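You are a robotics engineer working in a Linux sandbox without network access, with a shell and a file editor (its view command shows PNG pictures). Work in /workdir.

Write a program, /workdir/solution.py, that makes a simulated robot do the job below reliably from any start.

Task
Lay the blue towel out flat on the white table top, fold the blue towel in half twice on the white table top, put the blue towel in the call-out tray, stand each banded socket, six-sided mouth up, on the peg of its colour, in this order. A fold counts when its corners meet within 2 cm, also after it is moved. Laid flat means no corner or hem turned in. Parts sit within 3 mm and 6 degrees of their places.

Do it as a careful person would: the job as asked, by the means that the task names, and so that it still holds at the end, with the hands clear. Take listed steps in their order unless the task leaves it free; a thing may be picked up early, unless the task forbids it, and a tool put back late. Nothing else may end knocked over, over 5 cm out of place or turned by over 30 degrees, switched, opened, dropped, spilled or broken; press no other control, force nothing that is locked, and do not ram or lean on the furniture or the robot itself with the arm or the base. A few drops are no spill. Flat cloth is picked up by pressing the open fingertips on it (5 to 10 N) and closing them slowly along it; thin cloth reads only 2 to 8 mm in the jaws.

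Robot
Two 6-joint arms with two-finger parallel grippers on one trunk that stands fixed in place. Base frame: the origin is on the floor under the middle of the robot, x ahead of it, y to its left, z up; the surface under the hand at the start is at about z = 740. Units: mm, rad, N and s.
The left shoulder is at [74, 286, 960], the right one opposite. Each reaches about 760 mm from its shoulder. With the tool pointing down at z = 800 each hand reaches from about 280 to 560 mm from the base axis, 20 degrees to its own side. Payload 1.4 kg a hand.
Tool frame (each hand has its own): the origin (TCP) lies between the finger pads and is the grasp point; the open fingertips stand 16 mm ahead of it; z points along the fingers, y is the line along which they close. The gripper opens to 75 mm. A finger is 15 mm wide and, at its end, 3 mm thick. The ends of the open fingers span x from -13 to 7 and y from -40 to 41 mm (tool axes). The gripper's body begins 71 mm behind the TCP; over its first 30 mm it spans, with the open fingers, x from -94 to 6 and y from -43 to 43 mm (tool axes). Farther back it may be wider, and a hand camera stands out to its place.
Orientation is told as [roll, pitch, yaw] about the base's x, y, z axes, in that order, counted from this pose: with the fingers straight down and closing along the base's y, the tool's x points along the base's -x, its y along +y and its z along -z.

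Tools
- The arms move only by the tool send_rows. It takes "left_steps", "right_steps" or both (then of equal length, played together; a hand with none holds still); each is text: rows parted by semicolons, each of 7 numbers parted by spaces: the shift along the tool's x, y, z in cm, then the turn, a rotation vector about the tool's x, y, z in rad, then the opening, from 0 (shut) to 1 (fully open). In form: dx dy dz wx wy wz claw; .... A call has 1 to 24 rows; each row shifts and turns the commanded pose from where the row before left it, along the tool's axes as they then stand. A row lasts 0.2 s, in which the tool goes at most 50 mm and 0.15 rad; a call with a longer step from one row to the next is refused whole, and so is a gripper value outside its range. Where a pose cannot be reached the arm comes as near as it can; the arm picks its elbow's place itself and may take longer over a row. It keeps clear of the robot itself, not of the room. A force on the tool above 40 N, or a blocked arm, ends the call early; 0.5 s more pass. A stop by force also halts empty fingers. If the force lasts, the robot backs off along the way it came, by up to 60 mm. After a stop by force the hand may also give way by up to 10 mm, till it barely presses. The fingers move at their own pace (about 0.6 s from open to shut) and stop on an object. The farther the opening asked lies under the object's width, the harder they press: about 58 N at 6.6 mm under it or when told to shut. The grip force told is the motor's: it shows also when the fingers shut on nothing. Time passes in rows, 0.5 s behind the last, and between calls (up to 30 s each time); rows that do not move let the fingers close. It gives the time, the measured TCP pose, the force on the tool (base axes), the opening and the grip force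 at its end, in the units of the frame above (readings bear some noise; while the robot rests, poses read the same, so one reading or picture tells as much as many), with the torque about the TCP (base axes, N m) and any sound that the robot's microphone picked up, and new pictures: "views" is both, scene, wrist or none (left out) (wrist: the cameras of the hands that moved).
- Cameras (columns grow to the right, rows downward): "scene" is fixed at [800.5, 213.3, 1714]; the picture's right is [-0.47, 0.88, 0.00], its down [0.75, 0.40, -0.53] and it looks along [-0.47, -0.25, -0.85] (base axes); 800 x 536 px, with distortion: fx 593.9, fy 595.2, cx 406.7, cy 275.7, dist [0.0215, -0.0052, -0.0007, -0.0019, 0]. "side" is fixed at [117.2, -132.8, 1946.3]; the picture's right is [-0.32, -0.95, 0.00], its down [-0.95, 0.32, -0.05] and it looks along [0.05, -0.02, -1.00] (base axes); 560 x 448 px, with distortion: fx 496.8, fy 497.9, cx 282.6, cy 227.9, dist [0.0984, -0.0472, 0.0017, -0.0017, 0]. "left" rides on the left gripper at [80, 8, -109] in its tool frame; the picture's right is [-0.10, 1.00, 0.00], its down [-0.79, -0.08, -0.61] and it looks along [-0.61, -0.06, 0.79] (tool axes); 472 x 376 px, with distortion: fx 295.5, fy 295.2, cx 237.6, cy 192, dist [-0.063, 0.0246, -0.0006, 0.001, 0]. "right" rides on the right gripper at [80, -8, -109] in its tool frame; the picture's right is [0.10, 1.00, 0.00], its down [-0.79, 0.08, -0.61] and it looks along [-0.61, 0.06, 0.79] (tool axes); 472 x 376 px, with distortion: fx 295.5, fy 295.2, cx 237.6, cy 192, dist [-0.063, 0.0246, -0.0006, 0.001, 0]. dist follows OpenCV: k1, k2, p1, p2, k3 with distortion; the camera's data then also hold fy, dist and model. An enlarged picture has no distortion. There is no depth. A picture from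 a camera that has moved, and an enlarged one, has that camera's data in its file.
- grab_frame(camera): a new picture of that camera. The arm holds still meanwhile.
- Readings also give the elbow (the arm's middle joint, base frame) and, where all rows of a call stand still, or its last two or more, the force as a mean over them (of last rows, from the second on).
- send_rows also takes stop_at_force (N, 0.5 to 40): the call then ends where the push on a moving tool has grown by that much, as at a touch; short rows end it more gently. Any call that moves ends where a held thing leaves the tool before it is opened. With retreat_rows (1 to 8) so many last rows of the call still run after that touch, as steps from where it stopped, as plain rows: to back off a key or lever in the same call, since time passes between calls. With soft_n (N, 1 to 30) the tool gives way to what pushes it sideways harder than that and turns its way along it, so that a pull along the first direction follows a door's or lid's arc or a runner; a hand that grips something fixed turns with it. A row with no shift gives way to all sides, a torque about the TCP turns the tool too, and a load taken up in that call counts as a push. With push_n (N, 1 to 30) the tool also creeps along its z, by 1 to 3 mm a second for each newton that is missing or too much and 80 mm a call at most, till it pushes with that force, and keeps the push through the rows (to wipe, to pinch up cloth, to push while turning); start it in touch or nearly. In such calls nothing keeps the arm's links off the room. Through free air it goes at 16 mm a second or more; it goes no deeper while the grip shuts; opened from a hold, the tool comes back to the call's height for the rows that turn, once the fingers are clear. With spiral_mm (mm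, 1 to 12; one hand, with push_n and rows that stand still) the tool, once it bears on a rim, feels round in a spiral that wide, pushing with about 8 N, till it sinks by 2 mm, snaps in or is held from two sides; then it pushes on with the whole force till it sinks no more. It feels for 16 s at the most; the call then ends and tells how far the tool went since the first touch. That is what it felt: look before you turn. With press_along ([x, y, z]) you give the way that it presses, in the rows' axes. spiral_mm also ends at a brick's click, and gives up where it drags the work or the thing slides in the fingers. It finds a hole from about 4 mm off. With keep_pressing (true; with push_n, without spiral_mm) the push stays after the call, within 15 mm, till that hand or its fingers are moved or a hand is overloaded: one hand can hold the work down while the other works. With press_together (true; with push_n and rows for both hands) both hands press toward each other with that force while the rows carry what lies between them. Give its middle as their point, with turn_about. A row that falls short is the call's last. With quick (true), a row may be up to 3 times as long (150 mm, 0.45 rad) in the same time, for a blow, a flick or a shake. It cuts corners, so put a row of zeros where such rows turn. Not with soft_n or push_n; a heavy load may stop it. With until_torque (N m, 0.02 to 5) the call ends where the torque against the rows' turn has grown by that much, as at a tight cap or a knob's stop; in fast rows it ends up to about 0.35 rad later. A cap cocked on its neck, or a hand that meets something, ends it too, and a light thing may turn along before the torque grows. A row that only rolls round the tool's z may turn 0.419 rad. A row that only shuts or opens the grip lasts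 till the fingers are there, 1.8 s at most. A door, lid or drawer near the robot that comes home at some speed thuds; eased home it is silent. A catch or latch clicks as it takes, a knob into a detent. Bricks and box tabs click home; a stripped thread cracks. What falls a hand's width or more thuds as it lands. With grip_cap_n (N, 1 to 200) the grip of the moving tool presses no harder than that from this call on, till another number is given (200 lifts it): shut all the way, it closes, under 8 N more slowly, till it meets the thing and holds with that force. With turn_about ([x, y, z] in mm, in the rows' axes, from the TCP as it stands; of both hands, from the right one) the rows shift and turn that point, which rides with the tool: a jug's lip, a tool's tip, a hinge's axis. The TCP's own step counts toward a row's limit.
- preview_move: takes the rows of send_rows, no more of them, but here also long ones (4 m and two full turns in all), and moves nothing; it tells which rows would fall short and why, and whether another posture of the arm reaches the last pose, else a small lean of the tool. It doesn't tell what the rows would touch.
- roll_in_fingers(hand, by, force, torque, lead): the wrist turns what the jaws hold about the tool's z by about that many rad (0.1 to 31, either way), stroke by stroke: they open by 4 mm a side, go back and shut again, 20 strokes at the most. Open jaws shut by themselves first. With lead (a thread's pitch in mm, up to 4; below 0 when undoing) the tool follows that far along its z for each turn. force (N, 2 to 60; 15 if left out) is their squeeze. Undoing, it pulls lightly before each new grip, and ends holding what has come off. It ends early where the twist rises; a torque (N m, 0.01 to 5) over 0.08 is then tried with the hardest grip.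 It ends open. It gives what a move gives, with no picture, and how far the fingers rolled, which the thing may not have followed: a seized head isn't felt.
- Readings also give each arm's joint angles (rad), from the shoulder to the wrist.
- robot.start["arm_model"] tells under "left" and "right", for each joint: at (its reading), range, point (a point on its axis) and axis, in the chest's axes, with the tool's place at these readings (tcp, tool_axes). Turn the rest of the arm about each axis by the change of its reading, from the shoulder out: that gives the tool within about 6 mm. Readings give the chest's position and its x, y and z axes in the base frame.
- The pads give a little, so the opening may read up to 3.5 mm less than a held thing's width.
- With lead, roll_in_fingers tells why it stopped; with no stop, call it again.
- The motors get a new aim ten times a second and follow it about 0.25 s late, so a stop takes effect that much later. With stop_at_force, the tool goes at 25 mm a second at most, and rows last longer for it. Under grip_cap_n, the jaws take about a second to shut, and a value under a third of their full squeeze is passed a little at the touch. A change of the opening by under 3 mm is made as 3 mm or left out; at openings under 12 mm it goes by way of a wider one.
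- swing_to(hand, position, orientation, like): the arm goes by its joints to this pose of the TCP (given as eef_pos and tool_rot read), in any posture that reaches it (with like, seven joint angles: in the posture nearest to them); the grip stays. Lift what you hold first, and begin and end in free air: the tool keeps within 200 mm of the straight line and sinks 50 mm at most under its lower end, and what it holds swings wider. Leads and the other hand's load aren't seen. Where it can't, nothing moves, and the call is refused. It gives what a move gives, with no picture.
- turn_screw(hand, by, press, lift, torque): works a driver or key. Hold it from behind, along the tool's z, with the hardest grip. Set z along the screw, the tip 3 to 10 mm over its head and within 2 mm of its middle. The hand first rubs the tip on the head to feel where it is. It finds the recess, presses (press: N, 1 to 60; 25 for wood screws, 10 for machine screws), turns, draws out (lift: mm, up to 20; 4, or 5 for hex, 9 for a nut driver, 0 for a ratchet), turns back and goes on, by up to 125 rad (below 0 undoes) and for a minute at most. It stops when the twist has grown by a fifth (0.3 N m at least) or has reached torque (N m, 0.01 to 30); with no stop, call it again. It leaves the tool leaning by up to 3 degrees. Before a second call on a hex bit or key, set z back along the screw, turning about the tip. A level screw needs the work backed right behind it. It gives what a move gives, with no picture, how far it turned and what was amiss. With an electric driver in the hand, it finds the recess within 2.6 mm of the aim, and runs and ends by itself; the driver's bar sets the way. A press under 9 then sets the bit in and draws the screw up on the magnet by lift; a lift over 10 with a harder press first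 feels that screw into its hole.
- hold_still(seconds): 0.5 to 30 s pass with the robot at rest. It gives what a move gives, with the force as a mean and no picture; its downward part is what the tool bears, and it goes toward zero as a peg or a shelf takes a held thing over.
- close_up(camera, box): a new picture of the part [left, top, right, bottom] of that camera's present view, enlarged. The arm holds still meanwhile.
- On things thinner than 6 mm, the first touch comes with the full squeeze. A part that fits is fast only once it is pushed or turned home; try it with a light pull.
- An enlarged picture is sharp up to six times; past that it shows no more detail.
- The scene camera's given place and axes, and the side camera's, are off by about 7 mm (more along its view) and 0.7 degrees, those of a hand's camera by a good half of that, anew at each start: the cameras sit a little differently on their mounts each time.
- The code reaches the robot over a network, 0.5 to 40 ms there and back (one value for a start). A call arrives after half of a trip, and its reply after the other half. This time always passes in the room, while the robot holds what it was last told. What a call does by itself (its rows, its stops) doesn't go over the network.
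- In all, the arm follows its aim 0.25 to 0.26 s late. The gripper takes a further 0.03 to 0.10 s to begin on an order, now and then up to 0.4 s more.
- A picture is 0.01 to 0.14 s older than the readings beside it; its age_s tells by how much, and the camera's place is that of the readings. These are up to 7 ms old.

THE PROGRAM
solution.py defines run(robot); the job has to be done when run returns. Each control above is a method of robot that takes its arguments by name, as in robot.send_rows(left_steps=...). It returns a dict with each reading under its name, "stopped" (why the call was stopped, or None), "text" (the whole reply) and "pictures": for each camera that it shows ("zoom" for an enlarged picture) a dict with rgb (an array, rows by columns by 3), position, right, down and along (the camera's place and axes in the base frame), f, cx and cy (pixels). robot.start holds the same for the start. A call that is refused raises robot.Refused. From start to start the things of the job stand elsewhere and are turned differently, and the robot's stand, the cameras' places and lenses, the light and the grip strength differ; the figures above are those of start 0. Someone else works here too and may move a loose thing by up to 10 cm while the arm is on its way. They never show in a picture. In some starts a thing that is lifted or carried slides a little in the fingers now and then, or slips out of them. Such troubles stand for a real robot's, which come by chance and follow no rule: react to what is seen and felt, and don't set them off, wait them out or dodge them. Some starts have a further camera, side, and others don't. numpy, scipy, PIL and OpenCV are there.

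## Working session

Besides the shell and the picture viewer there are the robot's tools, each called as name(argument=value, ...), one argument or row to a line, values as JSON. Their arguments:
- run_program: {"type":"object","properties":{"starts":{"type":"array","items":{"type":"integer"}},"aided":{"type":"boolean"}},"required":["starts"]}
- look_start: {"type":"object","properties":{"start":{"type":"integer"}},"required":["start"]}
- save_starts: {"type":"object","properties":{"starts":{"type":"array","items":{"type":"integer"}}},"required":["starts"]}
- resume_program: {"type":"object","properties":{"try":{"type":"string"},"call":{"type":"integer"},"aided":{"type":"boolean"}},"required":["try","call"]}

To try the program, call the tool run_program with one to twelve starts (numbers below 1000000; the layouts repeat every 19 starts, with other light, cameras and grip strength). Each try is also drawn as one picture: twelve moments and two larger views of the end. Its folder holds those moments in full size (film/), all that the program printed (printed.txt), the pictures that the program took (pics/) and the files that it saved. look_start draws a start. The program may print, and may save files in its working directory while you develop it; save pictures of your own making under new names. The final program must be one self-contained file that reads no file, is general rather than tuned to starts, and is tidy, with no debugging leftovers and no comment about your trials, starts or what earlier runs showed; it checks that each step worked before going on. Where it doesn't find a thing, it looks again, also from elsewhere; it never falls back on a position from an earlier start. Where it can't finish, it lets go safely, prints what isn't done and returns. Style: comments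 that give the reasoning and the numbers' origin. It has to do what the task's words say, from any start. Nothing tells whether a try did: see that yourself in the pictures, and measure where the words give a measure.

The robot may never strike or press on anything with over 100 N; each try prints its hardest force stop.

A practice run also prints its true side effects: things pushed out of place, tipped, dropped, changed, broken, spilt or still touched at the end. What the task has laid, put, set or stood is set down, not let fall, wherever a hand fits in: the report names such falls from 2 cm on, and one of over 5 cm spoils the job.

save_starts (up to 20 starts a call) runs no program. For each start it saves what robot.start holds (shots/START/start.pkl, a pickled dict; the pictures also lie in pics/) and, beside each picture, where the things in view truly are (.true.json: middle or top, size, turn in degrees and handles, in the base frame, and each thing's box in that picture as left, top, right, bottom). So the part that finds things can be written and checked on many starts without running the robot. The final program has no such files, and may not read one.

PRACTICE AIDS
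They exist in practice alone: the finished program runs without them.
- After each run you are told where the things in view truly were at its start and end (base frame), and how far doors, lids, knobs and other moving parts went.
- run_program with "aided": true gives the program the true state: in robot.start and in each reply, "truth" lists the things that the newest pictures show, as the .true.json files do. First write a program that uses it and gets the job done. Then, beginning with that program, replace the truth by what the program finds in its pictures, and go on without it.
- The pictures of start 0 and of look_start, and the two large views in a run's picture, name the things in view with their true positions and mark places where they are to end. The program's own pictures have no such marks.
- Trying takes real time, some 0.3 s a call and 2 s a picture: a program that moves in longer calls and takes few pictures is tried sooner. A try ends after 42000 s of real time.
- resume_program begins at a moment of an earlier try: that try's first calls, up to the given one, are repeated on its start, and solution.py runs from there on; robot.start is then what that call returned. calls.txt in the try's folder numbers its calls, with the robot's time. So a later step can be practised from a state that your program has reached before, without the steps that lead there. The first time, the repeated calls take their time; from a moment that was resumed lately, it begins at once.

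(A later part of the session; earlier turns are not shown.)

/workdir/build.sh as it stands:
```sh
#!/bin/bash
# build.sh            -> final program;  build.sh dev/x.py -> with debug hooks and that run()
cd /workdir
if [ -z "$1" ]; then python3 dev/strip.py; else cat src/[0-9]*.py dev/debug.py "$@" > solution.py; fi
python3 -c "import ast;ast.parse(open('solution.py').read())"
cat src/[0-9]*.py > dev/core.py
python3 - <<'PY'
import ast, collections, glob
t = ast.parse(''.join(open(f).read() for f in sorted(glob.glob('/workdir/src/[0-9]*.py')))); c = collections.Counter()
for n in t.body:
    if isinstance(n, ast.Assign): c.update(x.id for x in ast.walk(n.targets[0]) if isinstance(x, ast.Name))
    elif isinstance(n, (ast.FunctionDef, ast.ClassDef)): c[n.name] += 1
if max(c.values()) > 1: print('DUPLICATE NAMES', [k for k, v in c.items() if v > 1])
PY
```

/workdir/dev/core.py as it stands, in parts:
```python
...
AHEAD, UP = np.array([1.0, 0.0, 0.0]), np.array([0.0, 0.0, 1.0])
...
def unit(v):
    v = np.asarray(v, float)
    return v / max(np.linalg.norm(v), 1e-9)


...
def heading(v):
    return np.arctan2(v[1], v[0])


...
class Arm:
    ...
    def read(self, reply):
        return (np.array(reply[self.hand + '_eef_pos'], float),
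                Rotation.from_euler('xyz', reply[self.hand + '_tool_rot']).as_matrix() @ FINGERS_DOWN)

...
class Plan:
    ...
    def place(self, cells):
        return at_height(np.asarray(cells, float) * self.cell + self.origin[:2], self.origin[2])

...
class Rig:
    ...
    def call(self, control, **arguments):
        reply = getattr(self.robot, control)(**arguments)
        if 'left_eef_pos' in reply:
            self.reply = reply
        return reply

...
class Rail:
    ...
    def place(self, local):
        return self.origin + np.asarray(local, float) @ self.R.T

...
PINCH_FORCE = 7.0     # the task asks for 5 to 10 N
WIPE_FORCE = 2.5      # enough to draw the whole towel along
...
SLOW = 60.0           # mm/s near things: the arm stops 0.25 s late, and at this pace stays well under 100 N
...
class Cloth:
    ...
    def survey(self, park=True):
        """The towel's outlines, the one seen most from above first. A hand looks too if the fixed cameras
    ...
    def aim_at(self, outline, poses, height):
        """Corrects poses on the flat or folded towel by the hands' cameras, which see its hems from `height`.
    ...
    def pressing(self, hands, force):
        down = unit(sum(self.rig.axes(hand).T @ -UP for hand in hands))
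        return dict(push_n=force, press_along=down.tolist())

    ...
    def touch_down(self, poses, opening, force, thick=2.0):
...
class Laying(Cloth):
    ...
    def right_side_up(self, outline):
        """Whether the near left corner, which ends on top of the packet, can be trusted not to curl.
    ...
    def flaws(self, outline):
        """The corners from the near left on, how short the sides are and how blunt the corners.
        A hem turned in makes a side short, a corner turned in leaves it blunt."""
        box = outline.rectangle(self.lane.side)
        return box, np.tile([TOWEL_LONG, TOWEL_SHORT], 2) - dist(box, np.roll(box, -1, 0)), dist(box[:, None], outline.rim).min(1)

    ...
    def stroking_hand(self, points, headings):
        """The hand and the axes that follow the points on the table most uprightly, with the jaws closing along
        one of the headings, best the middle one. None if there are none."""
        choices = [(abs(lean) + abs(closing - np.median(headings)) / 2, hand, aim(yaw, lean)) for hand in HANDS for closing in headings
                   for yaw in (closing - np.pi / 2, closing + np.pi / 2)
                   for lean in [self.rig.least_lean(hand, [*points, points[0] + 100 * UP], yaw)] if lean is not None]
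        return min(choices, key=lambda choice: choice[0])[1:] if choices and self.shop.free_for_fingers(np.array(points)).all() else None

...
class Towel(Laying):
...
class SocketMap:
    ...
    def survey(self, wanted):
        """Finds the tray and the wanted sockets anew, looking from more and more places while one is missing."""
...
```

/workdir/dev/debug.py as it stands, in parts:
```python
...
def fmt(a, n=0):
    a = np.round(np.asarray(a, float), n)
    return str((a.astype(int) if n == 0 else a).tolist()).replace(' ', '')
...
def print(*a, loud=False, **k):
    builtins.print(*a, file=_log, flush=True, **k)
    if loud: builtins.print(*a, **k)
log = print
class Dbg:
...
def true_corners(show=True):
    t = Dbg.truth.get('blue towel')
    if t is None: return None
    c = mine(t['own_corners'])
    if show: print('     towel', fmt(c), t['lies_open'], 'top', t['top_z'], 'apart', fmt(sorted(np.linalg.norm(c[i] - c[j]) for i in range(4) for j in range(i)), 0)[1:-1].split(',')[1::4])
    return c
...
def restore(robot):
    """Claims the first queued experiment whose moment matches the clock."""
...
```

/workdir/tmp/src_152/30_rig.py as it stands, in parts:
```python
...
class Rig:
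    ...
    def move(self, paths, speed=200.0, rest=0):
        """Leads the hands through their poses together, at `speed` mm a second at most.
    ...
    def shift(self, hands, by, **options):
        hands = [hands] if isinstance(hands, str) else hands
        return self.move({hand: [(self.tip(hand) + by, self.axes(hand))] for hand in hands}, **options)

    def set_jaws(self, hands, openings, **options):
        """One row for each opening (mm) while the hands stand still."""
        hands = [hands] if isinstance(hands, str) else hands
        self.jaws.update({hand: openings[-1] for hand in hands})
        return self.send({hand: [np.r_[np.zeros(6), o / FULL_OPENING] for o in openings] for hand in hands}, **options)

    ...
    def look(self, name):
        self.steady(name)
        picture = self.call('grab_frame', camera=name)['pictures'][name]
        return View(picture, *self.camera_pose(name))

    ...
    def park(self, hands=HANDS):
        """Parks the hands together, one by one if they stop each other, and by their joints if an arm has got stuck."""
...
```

View /workdir/tmp/a.png

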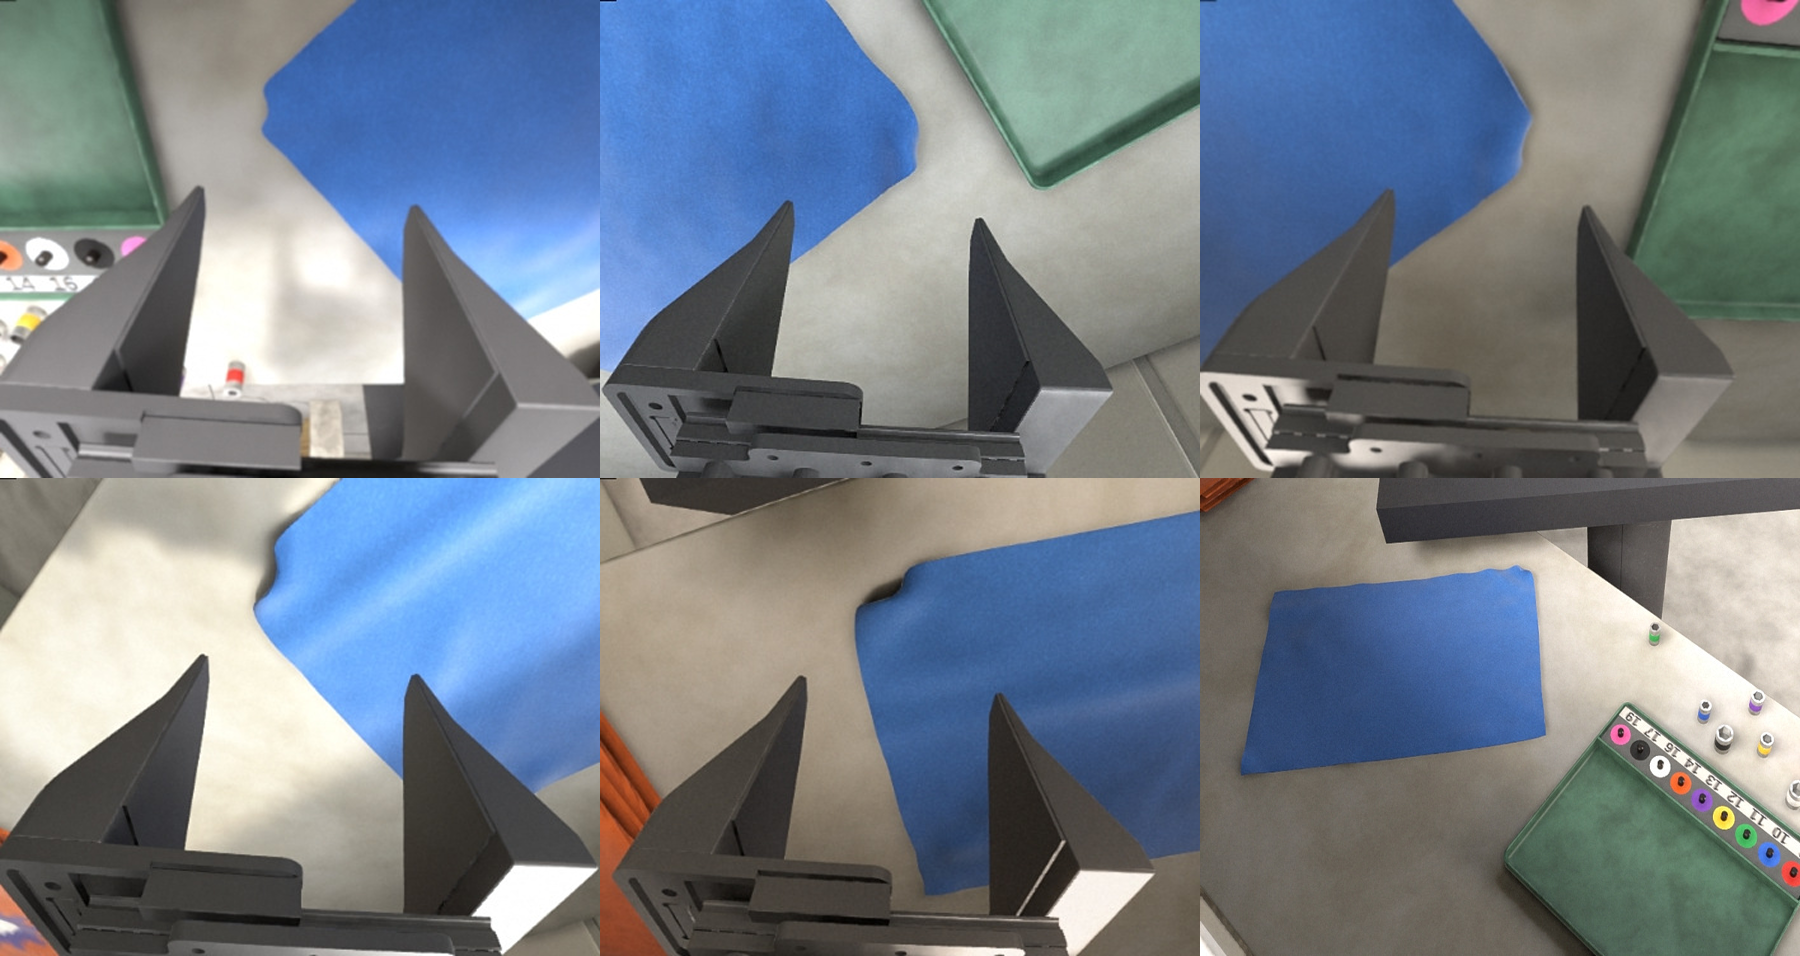

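```bash
cd /workdir/dev && for r in 131_start57 131_start66 131_start81 147_start48 124_start19 124_start30 124_start37 113_start12 113_start14 113_start16 113_start7 113_start9; do echo == $r; grep -E "^     towel|^flat\?|^pressed" ../runs/$r/log.txt | grep -B2 -A2 "^pressed" | cut -c1-130; done
```

```text
== 131_start57
     towel [[541,-555,741],[252,-551,741],[230,-127,741],[524,-125,741]] 0.99 top 751.0 apart ['294', '529']
flat? short by [1,8,0,3] area 0.991 blunt [1,9,2,4] turn False
pressed corner right [253,-559,742]
     towel [[541,-555,741],[250,-553,741],[230,-127,741],[524,-125,741]] 0.99 top 750.0 apart ['294', '529']
flat? short by [0,7,0,3] area 0.992 blunt [1,7,2,4] turn False
== 131_start66
     towel [[199,-164,741],[492,-199,741],[444,-622,745],[179,-578,741]] 0.99 top 751.0 apart ['295', '520']
flat? short by [2,8,2,1] area 0.990 blunt [1,16,5,2] turn False
pressed corner right [159,-593,742]
     towel [[199,-164,741],[492,-199,741],[444,-622,745],[175,-578,741]] 0.99 top 749.0 apart ['295', '520']
flat? short by [2,5,2,1] area 0.991 blunt [1,16,4,2] turn False
--
     towel [[200,-161,741],[483,-201,756],[452,-623,745],[178,-581,741]] 1.0 top 756.0 apart ['286', '527']
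flat? short by [-5,3,3,6] area 0.995 blunt [1,13,0,13] turn False
pressed corner right [162,-599,742]
pressed corner right [487,-194,742]
     towel [[200,-161,741],[487,-199,750],[452,-623,745],[178,-580,741]] 1.0 top 750.0 apart ['290', '527']
flat? short by [-1,2,3,4] area 0.996 blunt [0,12,0,10] turn False
== 131_start81
     towel [[485,-685,741],[207,-665,752],[205,-243,746],[487,-262,758]] 0.99 top 758.0 apart ['283', '524']
flat? short by [2,2,1,2] area 0.993 blunt [0,12,6,14] turn False
pressed corner right [197,-675,742]
pressed corner right [498,-252,742]
     towel [[485,-685,741],[201,-671,750],[205,-243,747],[491,-257,755]] 1.0 top 755.0 apart ['287', '524']
flat? short by [2,2,0,1] area 0.996 blunt [1,6,5,10] turn False
== 147_start48
     towel [[189,-188,741],[482,-211,741],[454,-642,743],[177,-595,759]] 0.99 top 759.0 apart ['295', '526']
flat? short by [7,1,-4,1] area 0.990 blunt [1,10,3,4] turn False
pressed corner right [167,-614,742]
     towel [[189,-188,741],[482,-211,741],[454,-642,743],[167,-601,757]] 0.99 top 757.0 apart ['295', '526']
flat? short by [7,0,-4,1] area 0.992 blunt [1,3,4,4] turn False
== 124_start19
     towel [[532,-558,741],[254,-539,741],[230,-123,741],[525,-126,741]] 0.99 top 748.0 apart ['295', '530']
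flat? short by [2,0,0,1] area 1.001 blunt [0,15,2,5] turn False
pressed corner right [238,-554,742]
     towel [[532,-558,741],[254,-539,741],[230,-123,741],[525,-126,741]] 0.99 top 747.0 apart ['295', '530']
flat? short by [1,0,0,1] area 1.002 blunt [0,15,2,4] turn False
--
     towel [[453,-582,741],[188,-526,741],[210,-115,742],[503,-153,741]] 0.99 top 758.0 apart ['296', '527']
flat? short by [2,10,-1,-1] area 0.987 blunt [1,11,3,3] turn False
pressed corner right [172,-544,742]
     towel [[453,-582,741],[188,-526,741],[210,-115,742],[503,-153,741]] 0.99 top 758.0 apart ['296', '527']
flat? short by [1,10,-1,-1] area 0.988 blunt [1,11,3,4] turn False
--
     towel [[447,-561,743],[444,-559,741],[453,-569,750],[448,-568,747]] 0.27 top 760.0 apart ['6', '17']
     towel [[556,-20,747],[552,-19,745],[559,-28,755],[558,-26,752]] 0.26 top 764.0 apart ['5', '15']
pressed [-0.7,-0.4,-2.3] {}
pressed [0.6,0.4,-2.1] {}
pressed [1.5,0.4,-2.0] {}
pressed [0.3,0.7,-2.9] {}
pressed [-0.1,0.2,2.6] {}
pressed [0.1,0.8,2.6] {}
pressed [-0.1,0.0,-0.2] {}
pressed [-0.1,-0.3,-0.2] {}
pressed [-0.7,-1.4,-1.9] {}
== 124_start30
     towel [[537,-402,741],[243,-408,748],[225,24,743],[511,18,752]] 0.99 top 752.0 apart ['294', '528']
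flat? short by [-1,1,4,4] area 0.996 blunt [1,1,2,10] turn False
pressed corner left [513,28,742]
     towel [[537,-402,741],[243,-408,748],[225,24,743],[514,22,749]] 0.99 top 749.0 apart ['294', '528']
flat? short by [0,1,3,4] area 0.997 blunt [1,1,2,7] turn False
--
     towel [[417,-336,743],[415,-332,741],[427,-332,750],[422,-330,742]] 0.26 top 763.0 apart ['7', '15']
     towel [[531,258,746],[528,260,745],[539,259,755],[534,260,746]] 0.26 top 760.0 apart ['4', '15']
pressed [-1.5,2.8,-0.5] {}
pressed [0.2,0.6,-1.6] {}
pressed [0.4,0.9,-0.5] {}
pressed [0.7,0.3,-1.5] {}
pressed [0.4,0.6,-1.6] {}
pressed [0.2,1.1,-1.6] {}
pressed [-0.3,0.8,-1.0] {}
pressed [-0.0,-0.7,-0.7] {}
pressed [-0.3,-0.9,-0.1] {}
== 124_start37
     towel [[225,19,741],[482,-5,741],[546,-393,745],[256,-417,741]] 0.98 top 749.0 apart ['291', '522']
flat? short by [4,2,4,4] area 0.995 blunt [4,2,1,25] turn False
pressed corner left [510,31,742]
     towel [[225,19,741],[482,-5,741],[546,-393,745],[256,-417,741]] 0.98 top 749.0 apart ['291', '522']
flat? short by [4,2,4,4] area 0.996 blunt [3,2,1,25] turn False
--
     towel [[226,7,741],[493,-4,741],[548,-414,744],[251,-426,741]] 1.0 top 753.0 apart ['297', '530']
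flat? short by [-4,-2,-2,1] area 1.014 blunt [1,4,2,20] turn False
pressed corner left [518,18,742]
     towel [[242,27,741],[504,4,741],[553,-400,745],[257,-408,741]] 1.0 top 749.0 apart ['296', '528']
flat? short by [-5,-2,-6,-2] area 1.019 blunt [2,3,2,26] turn False
--
     towel [[464,54,741],[198,-8,753],[237,-422,741],[524,-365,741]] 0.98 top 753.0 apart ['293', '528']
flat? short by [-4,4,6,2] area 0.994 blunt [14,2,5,0] turn False
pressed corner left [174,9,742]
     towel [[456,60,741],[184,-3,761],[237,-421,741],[523,-363,741]] 0.99 top 761.0 apart ['292', '529']
flat? short by [-5,6,2,0] area 0.999 blunt [13,2,4,1] turn False
--
     towel [[501,43,742],[238,-10,756],[257,-428,741],[547,-386,751]] 1.0 top 756.0 apart ['293', '530']
flat? short by [-5,4,0,1] area 1.005 blunt [18,1,0,0] turn False
pressed corner left [209,7,742]
     towel [[501,43,743],[223,-5,762],[257,-428,741],[547,-386,751]] 1.0 top 762.0 apart ['293', '530']
flat? short by [-4,4,-1,-1] area 1.006 blunt [12,1,0,1] turn False
== 113_start12
     towel [[528,19,746],[252,23,763],[210,-389,741],[496,-406,741]] 0.99 top 763.0 apart ['287', '517']
flat? short by [-1,8,1,0] area 0.992 blunt [15,2,4,3] skew 1
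pressed corner left [234,44,742]
     towel [[528,19,746],[244,35,762],[210,-389,741],[496,-406,741]] 0.99 top 762.0 apart ['287', '517']
flat? short by [-2,8,1,0] area 0.995 blunt [10,3,4,2] skew 2
--
     towel [[435,-338,742],[426,-312,763],[422,-333,741],[428,-328,741]] 0.27 top 763.0 apart ['12', '34']
     towel [[516,280,747],[511,316,768],[511,284,745],[516,285,745]] 0.27 top 768.0 apart ['5', '42']
pressed [0.7,0.3,-1.4] {}
pressed [0.4,-0.3,-0.4] {}
pressed [0.6,0.0,-3.1] {}
pressed [0.8,0.5,-2.0] {}
pressed [0.4,1.1,-2.3] {}
pressed [0.0,-0.1,-2.9] {}
pressed [0.0,0.6,-1.4] {}
pressed [0.3,0.8,-1.2] {}
pressed [0.4,-1.1,-1.5] {}
== 113_start14
     towel [[486,-385,743],[202,-407,741],[177,31,742],[467,33,741]] 0.99 top 753.0 apart ['290', '519']
flat? short by [0,9,2,4] area 0.985 blunt [1,2,6,9] skew 1
pressed corner right [465,41,742]
== 113_start16
     towel [[508,-105,741],[226,-138,754],[242,-562,741],[531,-528,753]] 0.99 top 754.0 apart ['291', '529']
flat? short by [0,4,4,6] area 0.987 blunt [11,1,4,2] skew -8
pressed corner left [221,-125,742]
     towel [[491,-92,741],[202,-118,754],[228,-542,741],[516,-507,753]] 0.98 top 754.0 apart ['291', '521']
flat? short by [0,5,5,1] area 0.992 blunt [11,1,4,5] skew -2
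--
     towel [[454,-579,743],[450,-552,759],[443,-573,741],[445,-566,743]] 0.27 top 763.0 apart ['13', '32']
     towel [[564,-26,748],[555,0,762],[554,-20,745],[555,-14,747]] 0.28 top 766.0 apart ['12', '31']
pressed [-0.1,0.6,-1.5] {}
pressed [-0.4,-0.6,-7.8] {}
pressed [0.6,-0.1,1.3] {}
pressed [0.3,1.3,-2.6] {}
pressed [0.5,-0.4,-1.1] {}
pressed [0.4,0.5,-1.2] {}
pressed [-0.1,-0.3,6.1] {}
pressed [-0.6,-1.2,-2.8] {}
pressed [-1.4,4.2,6.7] {}
pressed [-1.7,3.4,-0.8] {}
== 113_start7
     towel [[440,-617,741],[148,-582,741],[196,-149,742],[476,-199,761]] 1.0 top 761.0 apart ['294', '527']
flat? short by [-2,2,2,3] area 0.999 blunt [1,3,3,15] skew 4
pressed corner right [484,-187,742]
     towel [[440,-617,741],[148,-582,741],[196,-149,742],[482,-195,755]] 1.0 top 755.0 apart ['294', '527']
flat? short by [-2,2,2,3] area 1.000 blunt [1,3,3,9] skew 4
--
     towel [[340,-595,742],[337,-590,741],[344,-600,745],[341,-595,744]] 0.27 top 763.0 apart ['6', '13']
     towel [[662,-159,746],[663,-156,745],[663,-165,750],[663,-161,748]] 0.26 top 775.0 apart ['3', '10']
pressed [0.7,0.7,-1.7] {}
pressed [-2.5,-0.3,8.0] {}
pressed [-0.4,0.8,0.5] {}
pressed [1.2,1.8,7.3] {}
pressed [3.8,3.0,-6.1] {}
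pressed [-0.3,-1.1,-3.1] {}
pressed [-0.5,-1.4,-1.8] {}
pressed [-0.6,-1.1,-1.8] {}
pressed [-0.1,-0.1,-1.8] {}
pressed [0.3,-1.5,-2.5] {}
pressed [0.3,-1.0,-2.8] {}
== 113_start9
     towel [[162,-585,746],[455,-601,746],[490,-178,741],[215,-167,741]] 1.0 top 749.0 apart ['292', '523']
flat? short by [-4,2,5,-1] area 1.002 blunt [13,0,4,3] skew -3
pressed corner left [198,-150,742]
     towel [[154,-567,746],[446,-576,746],[471,-150,741],[193,-148,741]] 1.0 top 750.0 apart ['292', '524']
flat? short by [-5,2,2,-2] area 1.005 blunt [13,1,4,2] skew -2
--
     towel [[459,-628,741],[167,-600,741],[201,-166,745],[486,-204,752]] 1.0 top 752.0 apart ['293', '529']
flat? short by [-3,-1,2,0] area 1.010 blunt [1,2,2,10] skew 5
pressed corner right [493,-196,742]
     towel [[459,-628,741],[167,-600,741],[201,-166,745],[488,-201,750]] 1.0 top 750.0 apart ['293', '529']
flat? short by [-3,-1,2,0] area 1.010 blunt [1,2,2,7] skew 5
--
     towel [[345,-608,742],[341,-606,741],[351,-609,749],[348,-603,743]] 0.27 top 757.0 apart ['6', '13']
     towel [[666,-169,746],[665,-165,745],[669,-171,753],[667,-168,748]] 0.26 top 760.0 apart ['4', '11']
pressed [-0.6,1.4,-1.6] {}
pressed [-0.2,1.3,-2.6] {}
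pressed [-0.8,-2.4,-2.7] {}
pressed [-0.6,-2.5,-2.7] {}
pressed [-0.3,-2.0,-2.0] {}
pressed [0.0,-1.6,-1.7] {}
pressed [0.5,-0.6,-2.3] {}
pressed [0.3,-2.0,-2.3] {}
pressed [0.9,-1.8,-2.7] {}
```

```bash
cd /workdir/dev && for s in 41 57 89 43 47 50; do echo == $s; grep -E "^survey|^     towel|^flat\?|^LAY|^lowest|^span" ../runs/152_start$s/log.txt | awk '/LAY inward/{print; exit} {print}' | tail -22 | cut -c1-130; done
```

```text
== 41
     towel [[215,-532,741],[357,-549,741],[206,-195,787],[358,-366,744]] 0.34 top 804.0 apart ['183', '388']
span 328.175158804744
     towel [[273,-556,863],[316,-574,1095],[319,-188,1095],[373,-419,1065]] 0.23 top 1149.0 apart ['237', '438']
LAY outward 328.175158804744
survey at 124 2
     towel [[257,-465,741],[421,-594,741],[441,-220,746],[493,-427,741]] 0.41 top 788.0 apart ['208', '375']
flat? short by [83,77,80,69] area 0.391 blunt [12,7,22,162] turn False
lowest [356,-142,1085]
     towel [[424,-219,1158],[359,-147,1079],[331,-247,1318],[372,-218,1468]] 0.13 top 1521.0 apart ['158', '396']
span 452.860082545826
     towel [[316,-376,911],[328,-188,1088],[354,-531,889],[293,-702,1047]] 0.24 top 1114.0 apart ['240', '517']
survey at 170 2
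     towel [[351,-392,741],[226,-181,798],[417,-536,744],[157,-673,741]] 0.52 top 810.0 apart ['252', '500']
span 379.5313635243619
     towel [[335,-196,895],[326,-185,1116],[316,-613,1109],[309,-612,871]] 0.13 top 1143.0 apart ['238', '493']
LAY outward 379.5313635243619
survey at 194 2
     towel [[297,-179,741],[441,-204,755],[431,-617,743],[228,-602,741]] 0.64 top 773.0 apart ['204', '458']
flat? short by [1,92,7,126] area 0.635 blunt [6,2,2,6] turn False
span 388.13007185982644
     towel [[345,-199,1018],[331,-190,811],[318,-620,810],[293,-612,1031]] 0.17 top 1064.0 apart ['223', '478']
LAY inward 388.13007185982644
== 57
     towel [[303,-610,741],[455,-482,750],[242,-127,776],[442,-303,741]] 0.52 top 782.0 apart ['199', '489']
span 386.70252459582963
     towel [[334,-568,880],[387,-562,1106],[340,-126,1108],[358,-376,994]] 0.16 top 1141.0 apart ['225', '497']
LAY outward 386.70252459582963
survey at 227 2
     towel [[319,-572,745],[464,-549,762],[439,-125,741],[446,-371,741]] 0.33 top 777.0 apart ['181', '464']
flat? short by [26,151,86,124] area 0.307 blunt [0,7,17,66] turn False
lowest [380,-150,1012]
     towel [[428,-293,1341],[350,-227,1370],[386,-206,1027],[410,-184,1005]] 0.11 top 1423.0 apart ['106', '372']
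span 410.8742084757317
     towel [[396,-503,912],[354,-566,1102],[328,-234,911],[342,-142,1050]] 0.18 top 1115.0 apart ['205', '427']
survey at 266 2
     towel [[446,-504,743],[249,-571,790],[405,-219,744],[247,-125,741]] 0.47 top 790.0 apart ['214', '449']
span 391.64186660686084
     towel [[385,-569,1106],[353,-541,876],[350,-115,934],[341,-146,1078]] 0.13 top 1143.0 apart ['234', '487']
LAY outward 391.64186660686084
survey at 290 2
     towel [[484,-546,754],[318,-542,741],[331,-112,749],[446,-144,747]] 0.57 top 770.0 apart ['167', '460']
flat? short by [4,112,11,147] area 0.561 blunt [2,3,2,20] turn False
span 392.463706752685
     towel [[388,-561,815],[360,-558,1036],[337,-136,1021],[348,-148,826]] 0.18 top 1069.0 apart ['223', '475']
LAY inward 392.463706752685
== 89
     towel [[393,-250,1071],[332,-156,1166],[384,-201,1488],[338,-262,1313]] 0.09 top 1529.0 apart ['181', '420']
span 442.2679015375144
     towel [[354,-219,1061],[335,-388,952],[332,-684,1052],[371,-581,866]] 0.2 top 1108.0 apart ['214', '466']
survey at 313 2
     towel [[227,-237,750],[362,-377,741],[213,-661,743],[458,-562,741]] 0.51 top 789.0 apart ['208', '424']
survey at 321 2
     towel [[366,-205,821],[350,-348,755],[513,-657,741],[331,-570,754]] 0.38 top 857.0 apart ['202', '481']
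span 399.3248177347996
     towel [[360,-229,1079],[348,-278,940],[349,-637,876],[327,-651,1090]] 0.16 top 1130.0 apart ['216', '456']
LAY outward 399.3248177347996
survey at 344 2
     towel [[456,-227,747],[330,-249,756],[290,-651,741],[430,-648,743]] 0.62 top 777.0 apart ['140', '455']
flat? short by [12,98,-1,126] area 0.622 blunt [18,5,2,5] turn True
span 336.1072457536141
     towel [[359,-174,800],[317,-208,1032],[319,-607,1042],[342,-604,812]] 0.14 top 1066.0 apart ['238', '498']
LAY outward 336.1072457536141
survey at 371 2
     towel [[297,-149,746],[421,-182,753],[439,-579,743],[304,-576,752]] 0.64 top 762.0 apart ['135', '453']
flat? short by [5,111,-1,110] area 0.633 blunt [3,6,3,1] turn False
span 385.41044257357737
     towel [[339,-211,1012],[364,-221,832],[379,-628,816],[320,-623,1042]] 0.16 top 1064.0 apart ['234', '462']
LAY inward 385.41044257357737
== 43
     towel [[370,-289,1050],[429,-182,1044],[426,-243,1279],[392,-269,1271]] 0.1 top 1361.0 apart ['122', '246']
LAY outward False
survey at 111 2
     towel [[351,-445,745],[409,-401,754],[396,-567,750],[253,-704,742]] 0.33 top 792.0 apart ['130', '341']
flat? short by [131,174,137,159] area 0.320 blunt [16,13,11,4] turn True
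lowest [440,-213,1112]
     towel [[399,-260,1163],[451,-214,1108],[352,-219,1333],[398,-259,1506]] 0.11 top 1537.0 apart ['181', '404']
span 376.760875467093
     towel [[348,-392,849],[341,-237,1069],[327,-553,960],[355,-678,1049]] 0.2 top 1111.0 apart ['197', '442']
survey at 145 2
     towel [[339,-470,741],[217,-265,791],[284,-577,754],[237,-672,741]] 0.33 top 803.0 apart ['121', '411']
survey at 153 2
     towel [[226,-380,741],[341,-232,844],[376,-547,741],[563,-601,742]] 0.44 top 870.0 apart ['214', '443']
span 328.9068372242091
     towel [[344,-251,845],[338,-238,1095],[338,-619,1107],[318,-643,877]] 0.13 top 1130.0 apart ['250', '460']
LAY outward 328.9068372242091
survey at 175 2
     towel [[262,-240,741],[398,-259,743],[443,-609,754],[314,-666,742]] 0.68 top 780.0 apart ['142', '429']
flat? short by [12,101,51,90] area 0.667 blunt [2,12,4,10] turn True
span 371.5750566147938
     towel [[334,-251,1013],[349,-247,807],[382,-670,818],[335,-664,1036]] 0.2 top 1066.0 apart ['223', '476']
LAY inward 371.5750566147938
== 47
     towel [[219,-179,778],[377,-353,741],[211,-640,776],[383,-559,741]] 0.45 top 806.0 apart ['206', '461']
survey at 227 1
     towel [[342,-182,846],[282,-285,742],[513,-619,741],[249,-535,743]] 0.41 top 882.0 apart ['252', '481']
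LAY outward None
survey at 244 2
     towel [[252,-166,747],[271,-271,741],[507,-582,741],[245,-527,743]] 0.43 top 776.0 apart ['257', '488']
flat? short by [-59,107,-25,107] area 0.418 blunt [114,111,0,22] turn False
lowest [370,-128,1055]
     towel [[440,-228,1123],[373,-135,1051],[402,-184,1305],[400,-201,1495]] 0.13 top 1532.0 apart ['191', '450']
span 454.7375635419089
     towel [[311,-344,917],[326,-177,1093],[319,-522,877],[290,-684,1054]] 0.25 top 1126.0 apart ['242', '510']
survey at 278 1
     towel [[353,-350,741],[223,-184,803],[430,-538,744],[191,-671,741]] 0.52 top 816.0 apart ['220', '492']
span 373.8036358284017
     towel [[364,-223,920],[324,-177,1122],[313,-611,1107],[308,-584,871]] 0.14 top 1155.0 apart ['238', '478']
LAY outward 373.8036358284017
survey at 312 2
     towel [[321,-169,741],[444,-209,747],[429,-612,742],[244,-594,743]] 0.6 top 791.0 apart ['186', '455']
flat? short by [-1,111,12,131] area 0.598 blunt [6,6,2,14] turn False
span 390.72137188760223
     towel [[341,-193,1034],[334,-202,798],[325,-629,813],[296,-617,1031]] 0.18 top 1059.0 apart ['236', '489']
LAY inward 390.72137188760223
== 50
survey at 51 2
     towel [[440,145,741],[458,29,741],[436,-140,743],[379,11,741]] 0.2 top 829.0 apart ['117', '285']
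survey at 53 2
     towel [[440,145,741],[458,29,741],[436,-140,743],[379,11,741]] 0.2 top 829.0 apart ['117', '285']
flat? short by [200,207,206,197] area 0.184 blunt [7,28,3,19] turn False
lowest [370,-156,1025]
     towel [[360,-230,1044],[378,-176,1021],[375,-244,1201],[366,-229,1266]] 0.1 top 1357.0 apart ['67', '251']
span 296.71028355786416
     towel [[262,-168,964],[348,7,1058],[430,-322,965],[372,-360,1039]] 0.29 top 1136.0 apart ['216', '368']
survey at 101 1
     towel [[178,-131,743],[250,21,750],[431,-317,759],[254,-331,742]] 0.47 top 817.0 apart ['178', '383']
span 375.078966110306
     towel [[352,22,925],[346,9,1086],[340,-381,1100],[288,-390,871]] 0.17 top 1138.0 apart ['235', '456']
LAY outward 375.078966110306
survey at 126 2
     towel [[326,23,741],[456,-1,750],[493,-390,758],[272,-403,744]] 0.65 top 770.0 apart ['222', '447']
flat? short by [7,79,20,129] area 0.642 blunt [3,1,25,18] turn False
span 383.84886106919083
     towel [[348,-1,1019],[353,-3,810],[378,-422,815],[332,-422,1031]] 0.18 top 1065.0 apart ['221', '473']
LAY inward 383.84886106919083
```

```bash
cd /workdir/dev && cat q.py; cat p53.py; python3 - <<'EOF'
import glob,re
for d in sorted(glob.glob('/workdir/runs/*_start*')):
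    if int(d.split('/')[-1][:3])<110: continue
    try: L=open(d+'/log.txt').read().split('\n')
    except OSError: continue
    t=0
    for l in L:
        m=re.match(r'\s+#(\d+) t(\d+)',l)
        if m: t=int(m.group(2))
        if l.startswith('survey at'): n=l.split()[2]
        if l.startswith('     towel'): z=[c[2] for c in eval(l.split()[1])]; top=l.split()[4]
        if l.startswith('flat?') and 'area' in l:
            a=l.split()
            try:
                if float(a[5])>0.97 and max(eval(a[7]))>=10 and t<640: print(d[-12:],n,'t',t,a[3],a[7],z,top)
            except Exception as e: pass
EOF
```

```text
"""q.py RUN CALL "k=v,..." ... : queue experiments"""
import sys, pickle, time
for i, a in enumerate(sys.argv[3:] or ['']):
    pickle.dump(dict(run=sys.argv[1], call=int(sys.argv[2]), **eval('dict(%s)' % a)), open('/workdir/tmp/queue/%.3f_%d.pkl' % (time.time(), i), 'wb'))
@guarded
def run(robot):
    rig, shop, q = restore(robot); t = Towel(shop); t.middle = t.lane.place(150, 216); t.turns = 1
    Shop.out_of_time = lambda self, share=1.0: share > 0.6 and self.rig.reply['clock'] > 420
    _L = Laying.lay_out
    def _dL(self, anew):
        o = _L(self, anew); metrics('flat', self); return o
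    Laying.lay_out = _dL
    print('towel begins at', Dbg.n, 't', 'lane', fmt(shop.lane.origin), fmt(shop.lane.out, 2))
    t.fold_into_tray()
/113_start12 145 t 283 [-1,8,1,0] [15,2,4,3] [746, 763, 741, 741] 763.0
/113_start12 158 t 303 [-2,8,1,0] [10,3,4,2] [746, 762, 741, 741] 762.0
s/113_start5 150 t 294 [13,11,-2,1] [3,2,24,3] [741, 741, 741, 741] 755.0
s/113_start7 186 t 384 [-2,2,2,3] [1,3,3,15] [741, 741, 742, 761] 761.0
/124_start19 207 t 394 [-2,5,9,3] [12,1,3,4] [741, 742, 741, 754] 754.0
/124_start19 268 t 519 [2,0,0,1] [0,15,2,5] [741, 741, 741, 741] 748.0
/124_start19 281 t 535 [1,0,0,1] [0,15,2,4] [741, 741, 741, 741] 747.0
/131_start42 195 t 408 [6,26,-9,-8] [13,11,11,2] [741, 754, 741, 752] 761.0
/131_start42 284 t 601 [-10,19,-8,0] [2,16,3,2] [741, 741, 745, 741] 757.0
/131_start66 338 t 627 [2,8,2,1] [1,16,5,2] [741, 741, 745, 741] 751.0
/131_start72 163 t 311 [-4,1,5,-2] [11,2,6,2] [741, 755, 741, 741] 755.0
/131_start83 290 t 547 [-1,4,4,0] [16,2,12,4] [741, 754, 741, 741] 754.0
/147_start43 210 t 419 [3,4,3,9] [4,2,11,4] [742, 741, 741, 752] 755.0
/147_start83 236 t 450 [-2,3,6,0] [1,1,12,4] [741, 744, 741, 753] 753.0
/152_start41 222 t 421 [-1,1,-3,0] [2,2,3,16] [741, 741, 746, 741] 746.0
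/152_start41 238 t 453 [-1,1,-3,0] [3,2,3,16] [741, 741, 746, 741] 746.0
/152_start57 320 t 605 [-3,0,0,0] [1,1,3,16] [745, 741, 746, 741] 757.0
/152_start57 334 t 629 [-3,0,-2,0] [1,1,3,16] [745, 741, 746, 741] 749.0
```

```bash
cd /workdir/dev && cat debug.py
```

```text
# ---- dev only ----
import time, pickle
from itertools import islice
from scipy.optimize import linear_sum_assignment
np.set_printoptions(suppress=True, linewidth=200)
def fmt(a, n=0):
    a = np.round(np.asarray(a, float), n)
    return str((a.astype(int) if n == 0 else a).tolist()).replace(' ', '')
import builtins
_log = open('log.txt', 'w') if __name__ != 'offline' else None
def print(*a, loud=False, **k):
    builtins.print(*a, file=_log, flush=True, **k)
    if loud: builtins.print(*a, **k)
log = print
class Dbg:
    cal = None
    truth = {}; n = 0; verbose = True; views = []; t0 = time.time(); rig = None
_call = Rig.call
def _dcall(self, control, **a):
    t = time.time(); r = _call(self, control, **a); Dbg.n += 1; Dbg.rig = self
    for th in r.get('truth') or []:
        Dbg.truth[th['name'] + ('_bay' if th['name'] == 'call-out tray' and 'top' in th else '')] = th
    if control == 'send_rows' and (Dbg.verbose or r['stopped']):
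        hs = [h for h in HANDS if h + '_steps' in a]
        print('  #%d t%.0f' % (Dbg.n, r['clock']), 'r%d' % (a[hs[0] + '_steps'].count(';') + 1), ' | '.join('%s %s F%s o%.1f g%.0f' % (h[0], fmt(self.tip(h)), fmt(r[h + '_force']), r[h + '_opening'], r[h + '_gripper_force']) for h in hs), (r['stopped'] or '')[:110])
    return r
Rig.call = _dcall
def _keep(f):
    def g(self, name, *a):
        v = f(self, name, *a)
        Dbg.views.append(dict(n=Dbg.n, name=name, p=v.p, R=v.R, pic={k: x for k, x in v.picture.items() if k != 'rgb'}, poses={h: self.pose(h) for h in HANDS}, truth=dict(Dbg.truth), corners=true_corners(False) if Dbg.cal and Dbg.cal.rail and 'call-out tray_bay' in Dbg.truth else None, opening={h: self.opening(h) for h in HANDS}))
        v.n = Dbg.n; cv2.imwrite('v%03d_%s.jpg' % (Dbg.n, name), v.rgb[..., ::-1], [cv2.IMWRITE_JPEG_QUALITY, 93, cv2.IMWRITE_JPEG_SAMPLING_FACTOR, cv2.IMWRITE_JPEG_SAMPLING_FACTOR_444])
        pickle.dump(Dbg.views, open('views.pkl', 'wb'))
        return v
    return g
Rig.look = _keep(Rig.look); Rig.look_at = _keep(Rig.look_at)
def true_corners(show=True):
    t = Dbg.truth.get('blue towel')
    if t is None: return None
    c = mine(t['own_corners'])
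    if show: print('     towel', fmt(c), t['lies_open'], 'top', t['top_z'], 'apart', fmt(sorted(np.linalg.norm(c[i] - c[j]) for i in range(4) for j in range(i)), 0)[1:-1].split(',')[1::4])
    return c
def mine(p):
    T = Dbg.truth['call-out tray_bay']; Q = rot([0, 0, np.radians(T['yaw'] + 90)])
    return Dbg.cal.rail.place((np.asarray(p, float) - T['top']) @ Q + BAY_CENTRE)
_ci = Calibration.__init__
def _dci(self, rig):
    _ci(self, rig); Dbg.cal = self
    for th in rig.robot.start.get('truth') or []:
        Dbg.truth[th['name'] + ('_bay' if th['name'] == 'call-out tray' and 'top' in th else '')] = th
Calibration.__init__ = _dci
def save_state(rig, cal, **more):
    pickle.dump(dict(arms={h: (a.error, a.mount) for h, a in rig.arms.items()}, fixed={n: (v.picture, v.p, v.R) for n, v in rig.fixed.items()},
        lenses={n: v.picture for n, v in rig.lenses.items()}, rail=(*cal.rail.origin[:2], cal.rail.yaw), truth=Dbg.truth, **more), open('state.pkl', 'wb'))
def load_state(robot, path, n=0):
    s = pickle.load(open(path, 'rb'))
    rig = Rig.__new__(Rig); rig.robot = robot; rig.reply = robot.start; rig.arms = {}; rig.at_rest = False
    for h in HANDS:
        a = Arm.__new__(Arm); a.hand = h; a.error, a.mount = s['arms'][h]; rig.arms[h] = a
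    rig.fixed = {n: View(*v) for n, v in s['fixed'].items()}; rig.lenses = {n: View(p) for n, p in s['lenses'].items()}
    if 'left_opening' in robot.start:
        rig.jaws = {h: 0.0 if robot.start[h + '_gripper_force'] > 3 else min(75.0, robot.start[h + '_opening']) for h in HANDS}
    Dbg.truth.update(s.get('truth', {})); cal = Calibration(rig); cal.rail = Rail(*s['rail']); Dbg.n = n; Dbg.rig = rig
    pickle.dump(s, open('state.pkl', 'wb'))
    return rig, cal, s
def restore(robot):
    """Claims the first queued experiment whose moment matches the clock."""
    import glob, os
    for f in sorted(glob.glob('/workdir/tmp/queue/*.pkl')):
        q = pickle.load(open(f, 'rb'))
        t = float(open('/workdir/runs/%s/calls.txt' % q['run']).read().split('\n')[q['call'] - 1].split()[1])
        if abs(t - robot.start['clock']) < 0.11:
            try: os.rename(f, f + '.done')
            except OSError: continue
            break
    else: raise SystemExit('nothing queued')
    rig, cal, s = load_state(robot, '/workdir/runs/%s/state.pkl' % q['run'], q['call'])
    shop = Shop.__new__(Shop); shop.rig, shop.rail = rig, cal.rail; rig.ground = shop.ground
    shop.edge = TableEdge.__new__(TableEdge); vars(shop.edge).update(s['edge'])
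    shop.lane = Lane.__new__(Lane); vars(shop.lane).update(s['lane']); shop.sockets = {COLOURS.index(k) if isinstance(k, str) else k: p for k, p in s['sockets'].items()}; shop.bay_filling = 0.0
    print('EXP', q, loud=True); Q.update(q)
    return rig, shop, q
def true_sockets(): return {COLOURS.index(k.split()[0]): mine(t['centre']) for k, t in Dbg.truth.items() if 'socket' in k}
def check_sockets(s):
    if not Dbg.truth: return
    T = true_sockets()
    print('   err', ' '.join('%s %s t%d' % (COLOURS[k][:3], fmt(s.places[k] - T[k]) if k in s.places else 'MISSING', Dbg.truth[COLOURS[k] + ' banded socket']['tilt']) for k in T if k not in s.places or np.linalg.norm(s.places[k] - T[k]) > 5 or Dbg.truth[COLOURS[k] + ' banded socket']['tilt'] > 5))
def check_one(k, centre):
    if Dbg.truth: print('   true', fmt(true_sockets()[k] - centre, 1), 't%d' % Dbg.truth[COLOURS[k] + ' banded socket']['tilt'], '#%d' % Dbg.n)
def check_held(k, move):
    if Dbg.truth: print('   would end off by', fmt(true_sockets()[k] + move - Dbg.cal.rail.place(PEGS[k]) - 15 * UP, 1))
_sv = Cloth.survey
def _dsv(self, **k):
    o = _sv(self, **k); print('survey at', Dbg.n, len(o)); true_corners(); return o
Cloth.survey = _dsv
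Q = {}
def snap(t, what, bed=None):
    rig = t.rig; c = np.mean([rig.tip(h) for h in HANDS if t.holds(h)] or [t.middle], 0)
    rig.look_at('scene', [at_height(c, z) + (x, y, 0) for x in (-150, 150) for y in (-200, 200) for z in (740, 880)])
    Dbg.bed = bed = bed or getattr(Dbg, 'bed', None); c = true_corners(False)
    if bed is None or c is None: print('SNAP', what, Dbg.n, end=''); return true_corners()
    A = np.array([bed.along, bed.out, UP]); f = lambda p: fmt((p - bed.corner) @ A.T)
    print('SNAP', what, Dbg.n, f(c), ' '.join('%s%s o%.1f' % (h[0], f(rig.tip(h)), rig.opening(h)) for h in HANDS if dist(rig.tip(h), rig.parked(h)[0]) > 40), 'gap %.0f' % rig.arm_gap({}), loud=Q.get('loud', False))
def guarded(f):
    import traceback
    def g(robot):
        try: f(robot)
        except Exception: traceback.print_exc(file=_log); print('CRASH', ' '.join(traceback.format_exc().split('\n')[-5:])[-300:], loud=True)
    return g
def metrics(what, t):
    c = true_corners(False)
    if c is None: return print('RES %-6s' % what, 't%.0f #%d' % (t.rig.reply['clock'], Dbg.n), loud=True)
    D = np.linalg.norm(c[:, None] - c, axis=-1)
    print('RES %-6s' % what, 't%.0f #%d' % (t.rig.reply['clock'], Dbg.n), 'open', Dbg.truth['blue towel']['lies_open'], 'd01 %.0f d23 %.0f d03 %.0f d12 %.0f d02 %.0f d13 %.0f' % (D[0, 1], D[2, 3], D[0, 3], D[1, 2], D[0, 2], D[1, 3]))
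    return D
def fold_data(t, state):
    metrics('state%d' % state, t); rig = t.rig
    if state >= 2 and Dbg.truth and Q.get('data'):
        for name in rig.fixed: rig.look_at(name, [t.middle + (x, y, 0) for x in (-150, 150) for y in (-150, 150)])
        c = true_corners(False)
        if np.ptp(c, axis=0).max() < 60:
            c = c.mean(0); hand = min(HANDS, key=lambda h: dist(c, SHOULDER[h])); yaw = heading(c - SHOULDER[hand])
            rig.move({hand: rig.way_to(hand, *rig.within_reach(hand, c + 90 * UP + 20 * toward(yaw), aim(yaw, 0.3)))}, speed=240, rest=1)
            rig.look_at(hand, c + 60 * BOX); rig.park()
        print('fold data till', Dbg.n)

_mosaic = mosaic
def mosaic(plan, pieces):
    v = _mosaic(plan, pieces); cv2.imwrite('m%04d.jpg' % Dbg.n, np.nan_to_num(v.rgb)[..., ::-1].astype(np.uint8)); return v
```

```bash
cd /workdir/dev && cat > p54.py <<'EOF'
@guarded
def run(robot):
    rig, shop, q = restore(robot); t = Towel(shop); t.middle = t.lane.place(150, 216)
    print('towel begins at', Dbg.n, 't', 'lane', fmt(shop.lane.origin), fmt(shop.lane.out, 2))
    outline = t.survey()[0]; box, short, blunt = t.flaws(outline)
    def show(what):
        rig.look('scene'); print(what, fmt(true_corners(False)), loud=True)
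    show('before')
    for k in q['ks']:
        corner, inward = box[k], unit(unit(box[k - 1] - box[k]) + unit(box[k - 3] - box[k]))
        first, last = corner + 40 * inward, corner + 6 * inward
        hand, R = t.stroking_hand([first, last], heading(inward) + np.arange(-1, 1.1, 0.5))
        exact = t.aim_at(outline, {hand: (first, R)}, 100)
        t.touch_down(exact, 0.0, WIPE_FORCE)
        tip = rig.tip(hand) + 6 * UP
        rig.move({hand: [(tip, R), (tip + last - first, R)]}, speed=SLOW)
        for rows in q['rows']:
            rig.set_jaws(hand, [0] * rows, **t.pressing([hand], PINCH_FORCE))
            show('pressing %d' % rows)
            rig.shift(hand, 25 * UP, speed=120)
            show('lifted')
            rig.move({hand: [(tip + last - first + 3 * UP, R)]}, speed=SLOW)
        rig.shift(hand, 50 * UP, speed=120)
        t.park([hand])
    o = t.survey()[0]; print(*map(fmt, t.flaws(o)[1:]), loud=True); t.right_side_up(o)
EOF
cd .. && ./build.sh dev/p54.py && cd dev && python3 smoke.py; python3 q.py 131_start72 163 "ks=[0],rows=[10,30,75]"; grep -n "def set_jaws" -A12 ../src/30_rig.py; grep -n "def send" -A22 ../src/30_rig.py
```

```text
undefined ['a', 'b', 'k', 'way', 'x', 'xs', 'y', 'ys', 'z', 'zs']
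attrs []
194:    def set_jaws(self, hands, openings, **options):
195-        """One row for each opening (mm) while the hands stand still."""
196-        hands = [hands] if isinstance(hands, str) else hands
197-        self.jaws.update({hand: openings[-1] for hand in hands})
198-        return self.send({hand: [np.r_[np.zeros(6), o / FULL_OPENING] for o in openings] for hand in hands}, **options)
199-
200-    def camera_pose(self, name):
201-        if name in HANDS:
202-            return self.arms[name].camera_pose(self.joints(name))
203-        return self.fixed[name].p, self.fixed[name].R
204-
205-    def steady(self, name):
206-        """A picture is older than the readings, so a hand's camera must be at rest for its pose to be known."""
181:    def send(self, rows, **options):
182-        self.at_rest = False
183-        steps = {hand + '_steps': ';'.join(' '.join('%.5f' % v for v in (*row[:6], np.clip(row[6], 0, 1))) for row in part)
184-                 for hand, part in rows.items()}
185-        return self.call('send_rows', **steps, **options)['stopped']
186-
187-    def go(self, hand, tip, R=None, **options):
188-        return self.move({hand: [(np.asarray(tip, float), self.axes(hand) if R is None else R)]}, **options)
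189-
190-    def shift(self, hands, by, **options):
191-        hands = [hands] if isinstance(hands, str) else hands
192-        return self.move({hand: [(self.tip(hand) + by, self.axes(hand))] for hand in hands}, **options)
193-
194-    def set_jaws(self, hands, openings, **options):
195-        """One row for each opening (mm) while the hands stand still."""
196-        hands = [hands] if isinstance(hands, str) else hands
197-        self.jaws.update({hand: openings[-1] for hand in hands})
198-        return self.send({hand: [np.r_[np.zeros(6), o / FULL_OPENING] for o in openings] for hand in hands}, **options)
199-
200-    def camera_pose(self, name):
201-        if name in HANDS:
202-            return self.arms[name].camera_pose(self.joints(name))
203-        return self.fixed[name].p, self.fixed[name].Rnothing queued
```

```bash
cd /workdir/dev && python3 - <<'EOF'
s=open('p54.py').read()
s=s.replace("""rig.set_jaws(hand, [0] * rows, **t.pressing([hand], PINCH_FORCE))
""","""rig.set_jaws(hand, [0] * 10, keep_pressing=True, **t.pressing([hand], PINCH_FORCE))
            if rows > 10: rig.call('hold_still', seconds=(rows - 10) / 5)
""")
open('p54.py','w').write(s)
EOF
cd .. && ./build.sh dev/p54.py; ls tmp/queue | grep -v done
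```

```text
1799014030.813_0.pkl
```

resume_program(
  try="131_start72",
  call=163,
  aided=true,
)

```text
start 72: the program ran to its end; ended at 362 s after 33 calls; force stops 0; side effects: none; picture: runs/153_start72/film.png
truly, at the start (base frame, mm): blue towel middle [383.0, 101.0, 765.0], its own corners [[455.0, 214.0, 743.0], [404.0, 139.0, 741.0], [330.0, -45.0, 742.0], [309.0, 132.0, 741.0]], 21% lying open; white table top top [500.0, -170.0, 740.0], turned 90.0 degrees; call-out tray top [479.0, 380.0, 744.0], turned -90.0 degrees; red banded socket middle [272.0, 468.0, 755.0], turned -108.0 degrees; blue banded socket middle [237.0, 223.0, 755.0], turned 94.0 degrees; green banded socket middle [232.0, 360.0, 755.0], turned -119.0 degrees; yellow banded socket middle [271.0, 330.0, 755.0], turned 13.0 degrees; purple banded socket middle [200.0, 59.0, 755.0], turned 52.0 degrees; orange banded socket middle [213.0, 506.0, 755.0], turned -102.0 degrees; white banded socket middle [231.0, 300.0, 755.0], turned 97.0 degrees; black banded socket middle [272.0, 516.0, 755.0], turned -73.0 degrees; pink banded socket middle [204.0, 450.0, 755.0], turned -109.0 degrees; call-out tray middle [445.0, 380.0, 754.0], turned -90.0 degrees
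truly, at the end (base frame, mm): blue towel middle [388.0, -195.0, 741.0], its own corners [[533.0, 24.0, 741.0], [240.0, 16.0, 749.0], [246.0, -416.0, 741.0], [538.0, -399.0, 741.0]], 100% lying open; white table top top [500.0, -170.0, 740.0], turned 90.0 degrees; call-out tray top [479.0, 380.0, 744.0], turned -90.0 degrees; red banded socket middle [272.0, 468.0, 755.0], turned -108.0 degrees; blue banded socket middle [237.0, 223.0, 755.0], turned 94.0 degrees; green banded socket middle [232.0, 360.0, 755.0], turned -119.0 degrees; yellow banded socket middle [271.0, 330.0, 755.0], turned 13.0 degrees; purple banded socket middle [225.0, 162.0, 755.0], turned 18.0 degrees; orange banded socket middle [213.0, 506.0, 755.0], turned -102.0 degrees; white banded socket middle [231.0, 300.0, 755.0], turned 97.0 degrees; black banded socket middle [272.0, 516.0, 755.0], turned -73.0 degrees; pink banded socket middle [204.0, 450.0, 755.0], turned -109.0 degrees
EXP {'run': '131_start72', 'call': 163, 'ks': [0], 'rows': [10, 30, 75]}
before [[534,23,741],[248,13,755],[245,-416,741],[537,-401,741]]
pressing 10 [[534,23,741],[237,17,740],[245,-416,741],[537,-401,741]]
lifted [[534,23,741],[241,17,750],[245,-416,741],[537,-401,741]]
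pressing 30 [[534,23,741],[237,15,740],[245,-416,741],[537,-401,741]]
lifted [[534,23,741],[241,16,749],[245,-416,741],[537,-401,741]]
pressing 75 [[533,23,741],[238,15,740],[245,-416,741],[537,-401,741]]
lifted [[534,23,741],[241,16,749],[245,-416,741],[537,-401,741]]
[-3,1,5,-3] [5,2,6,2]
```

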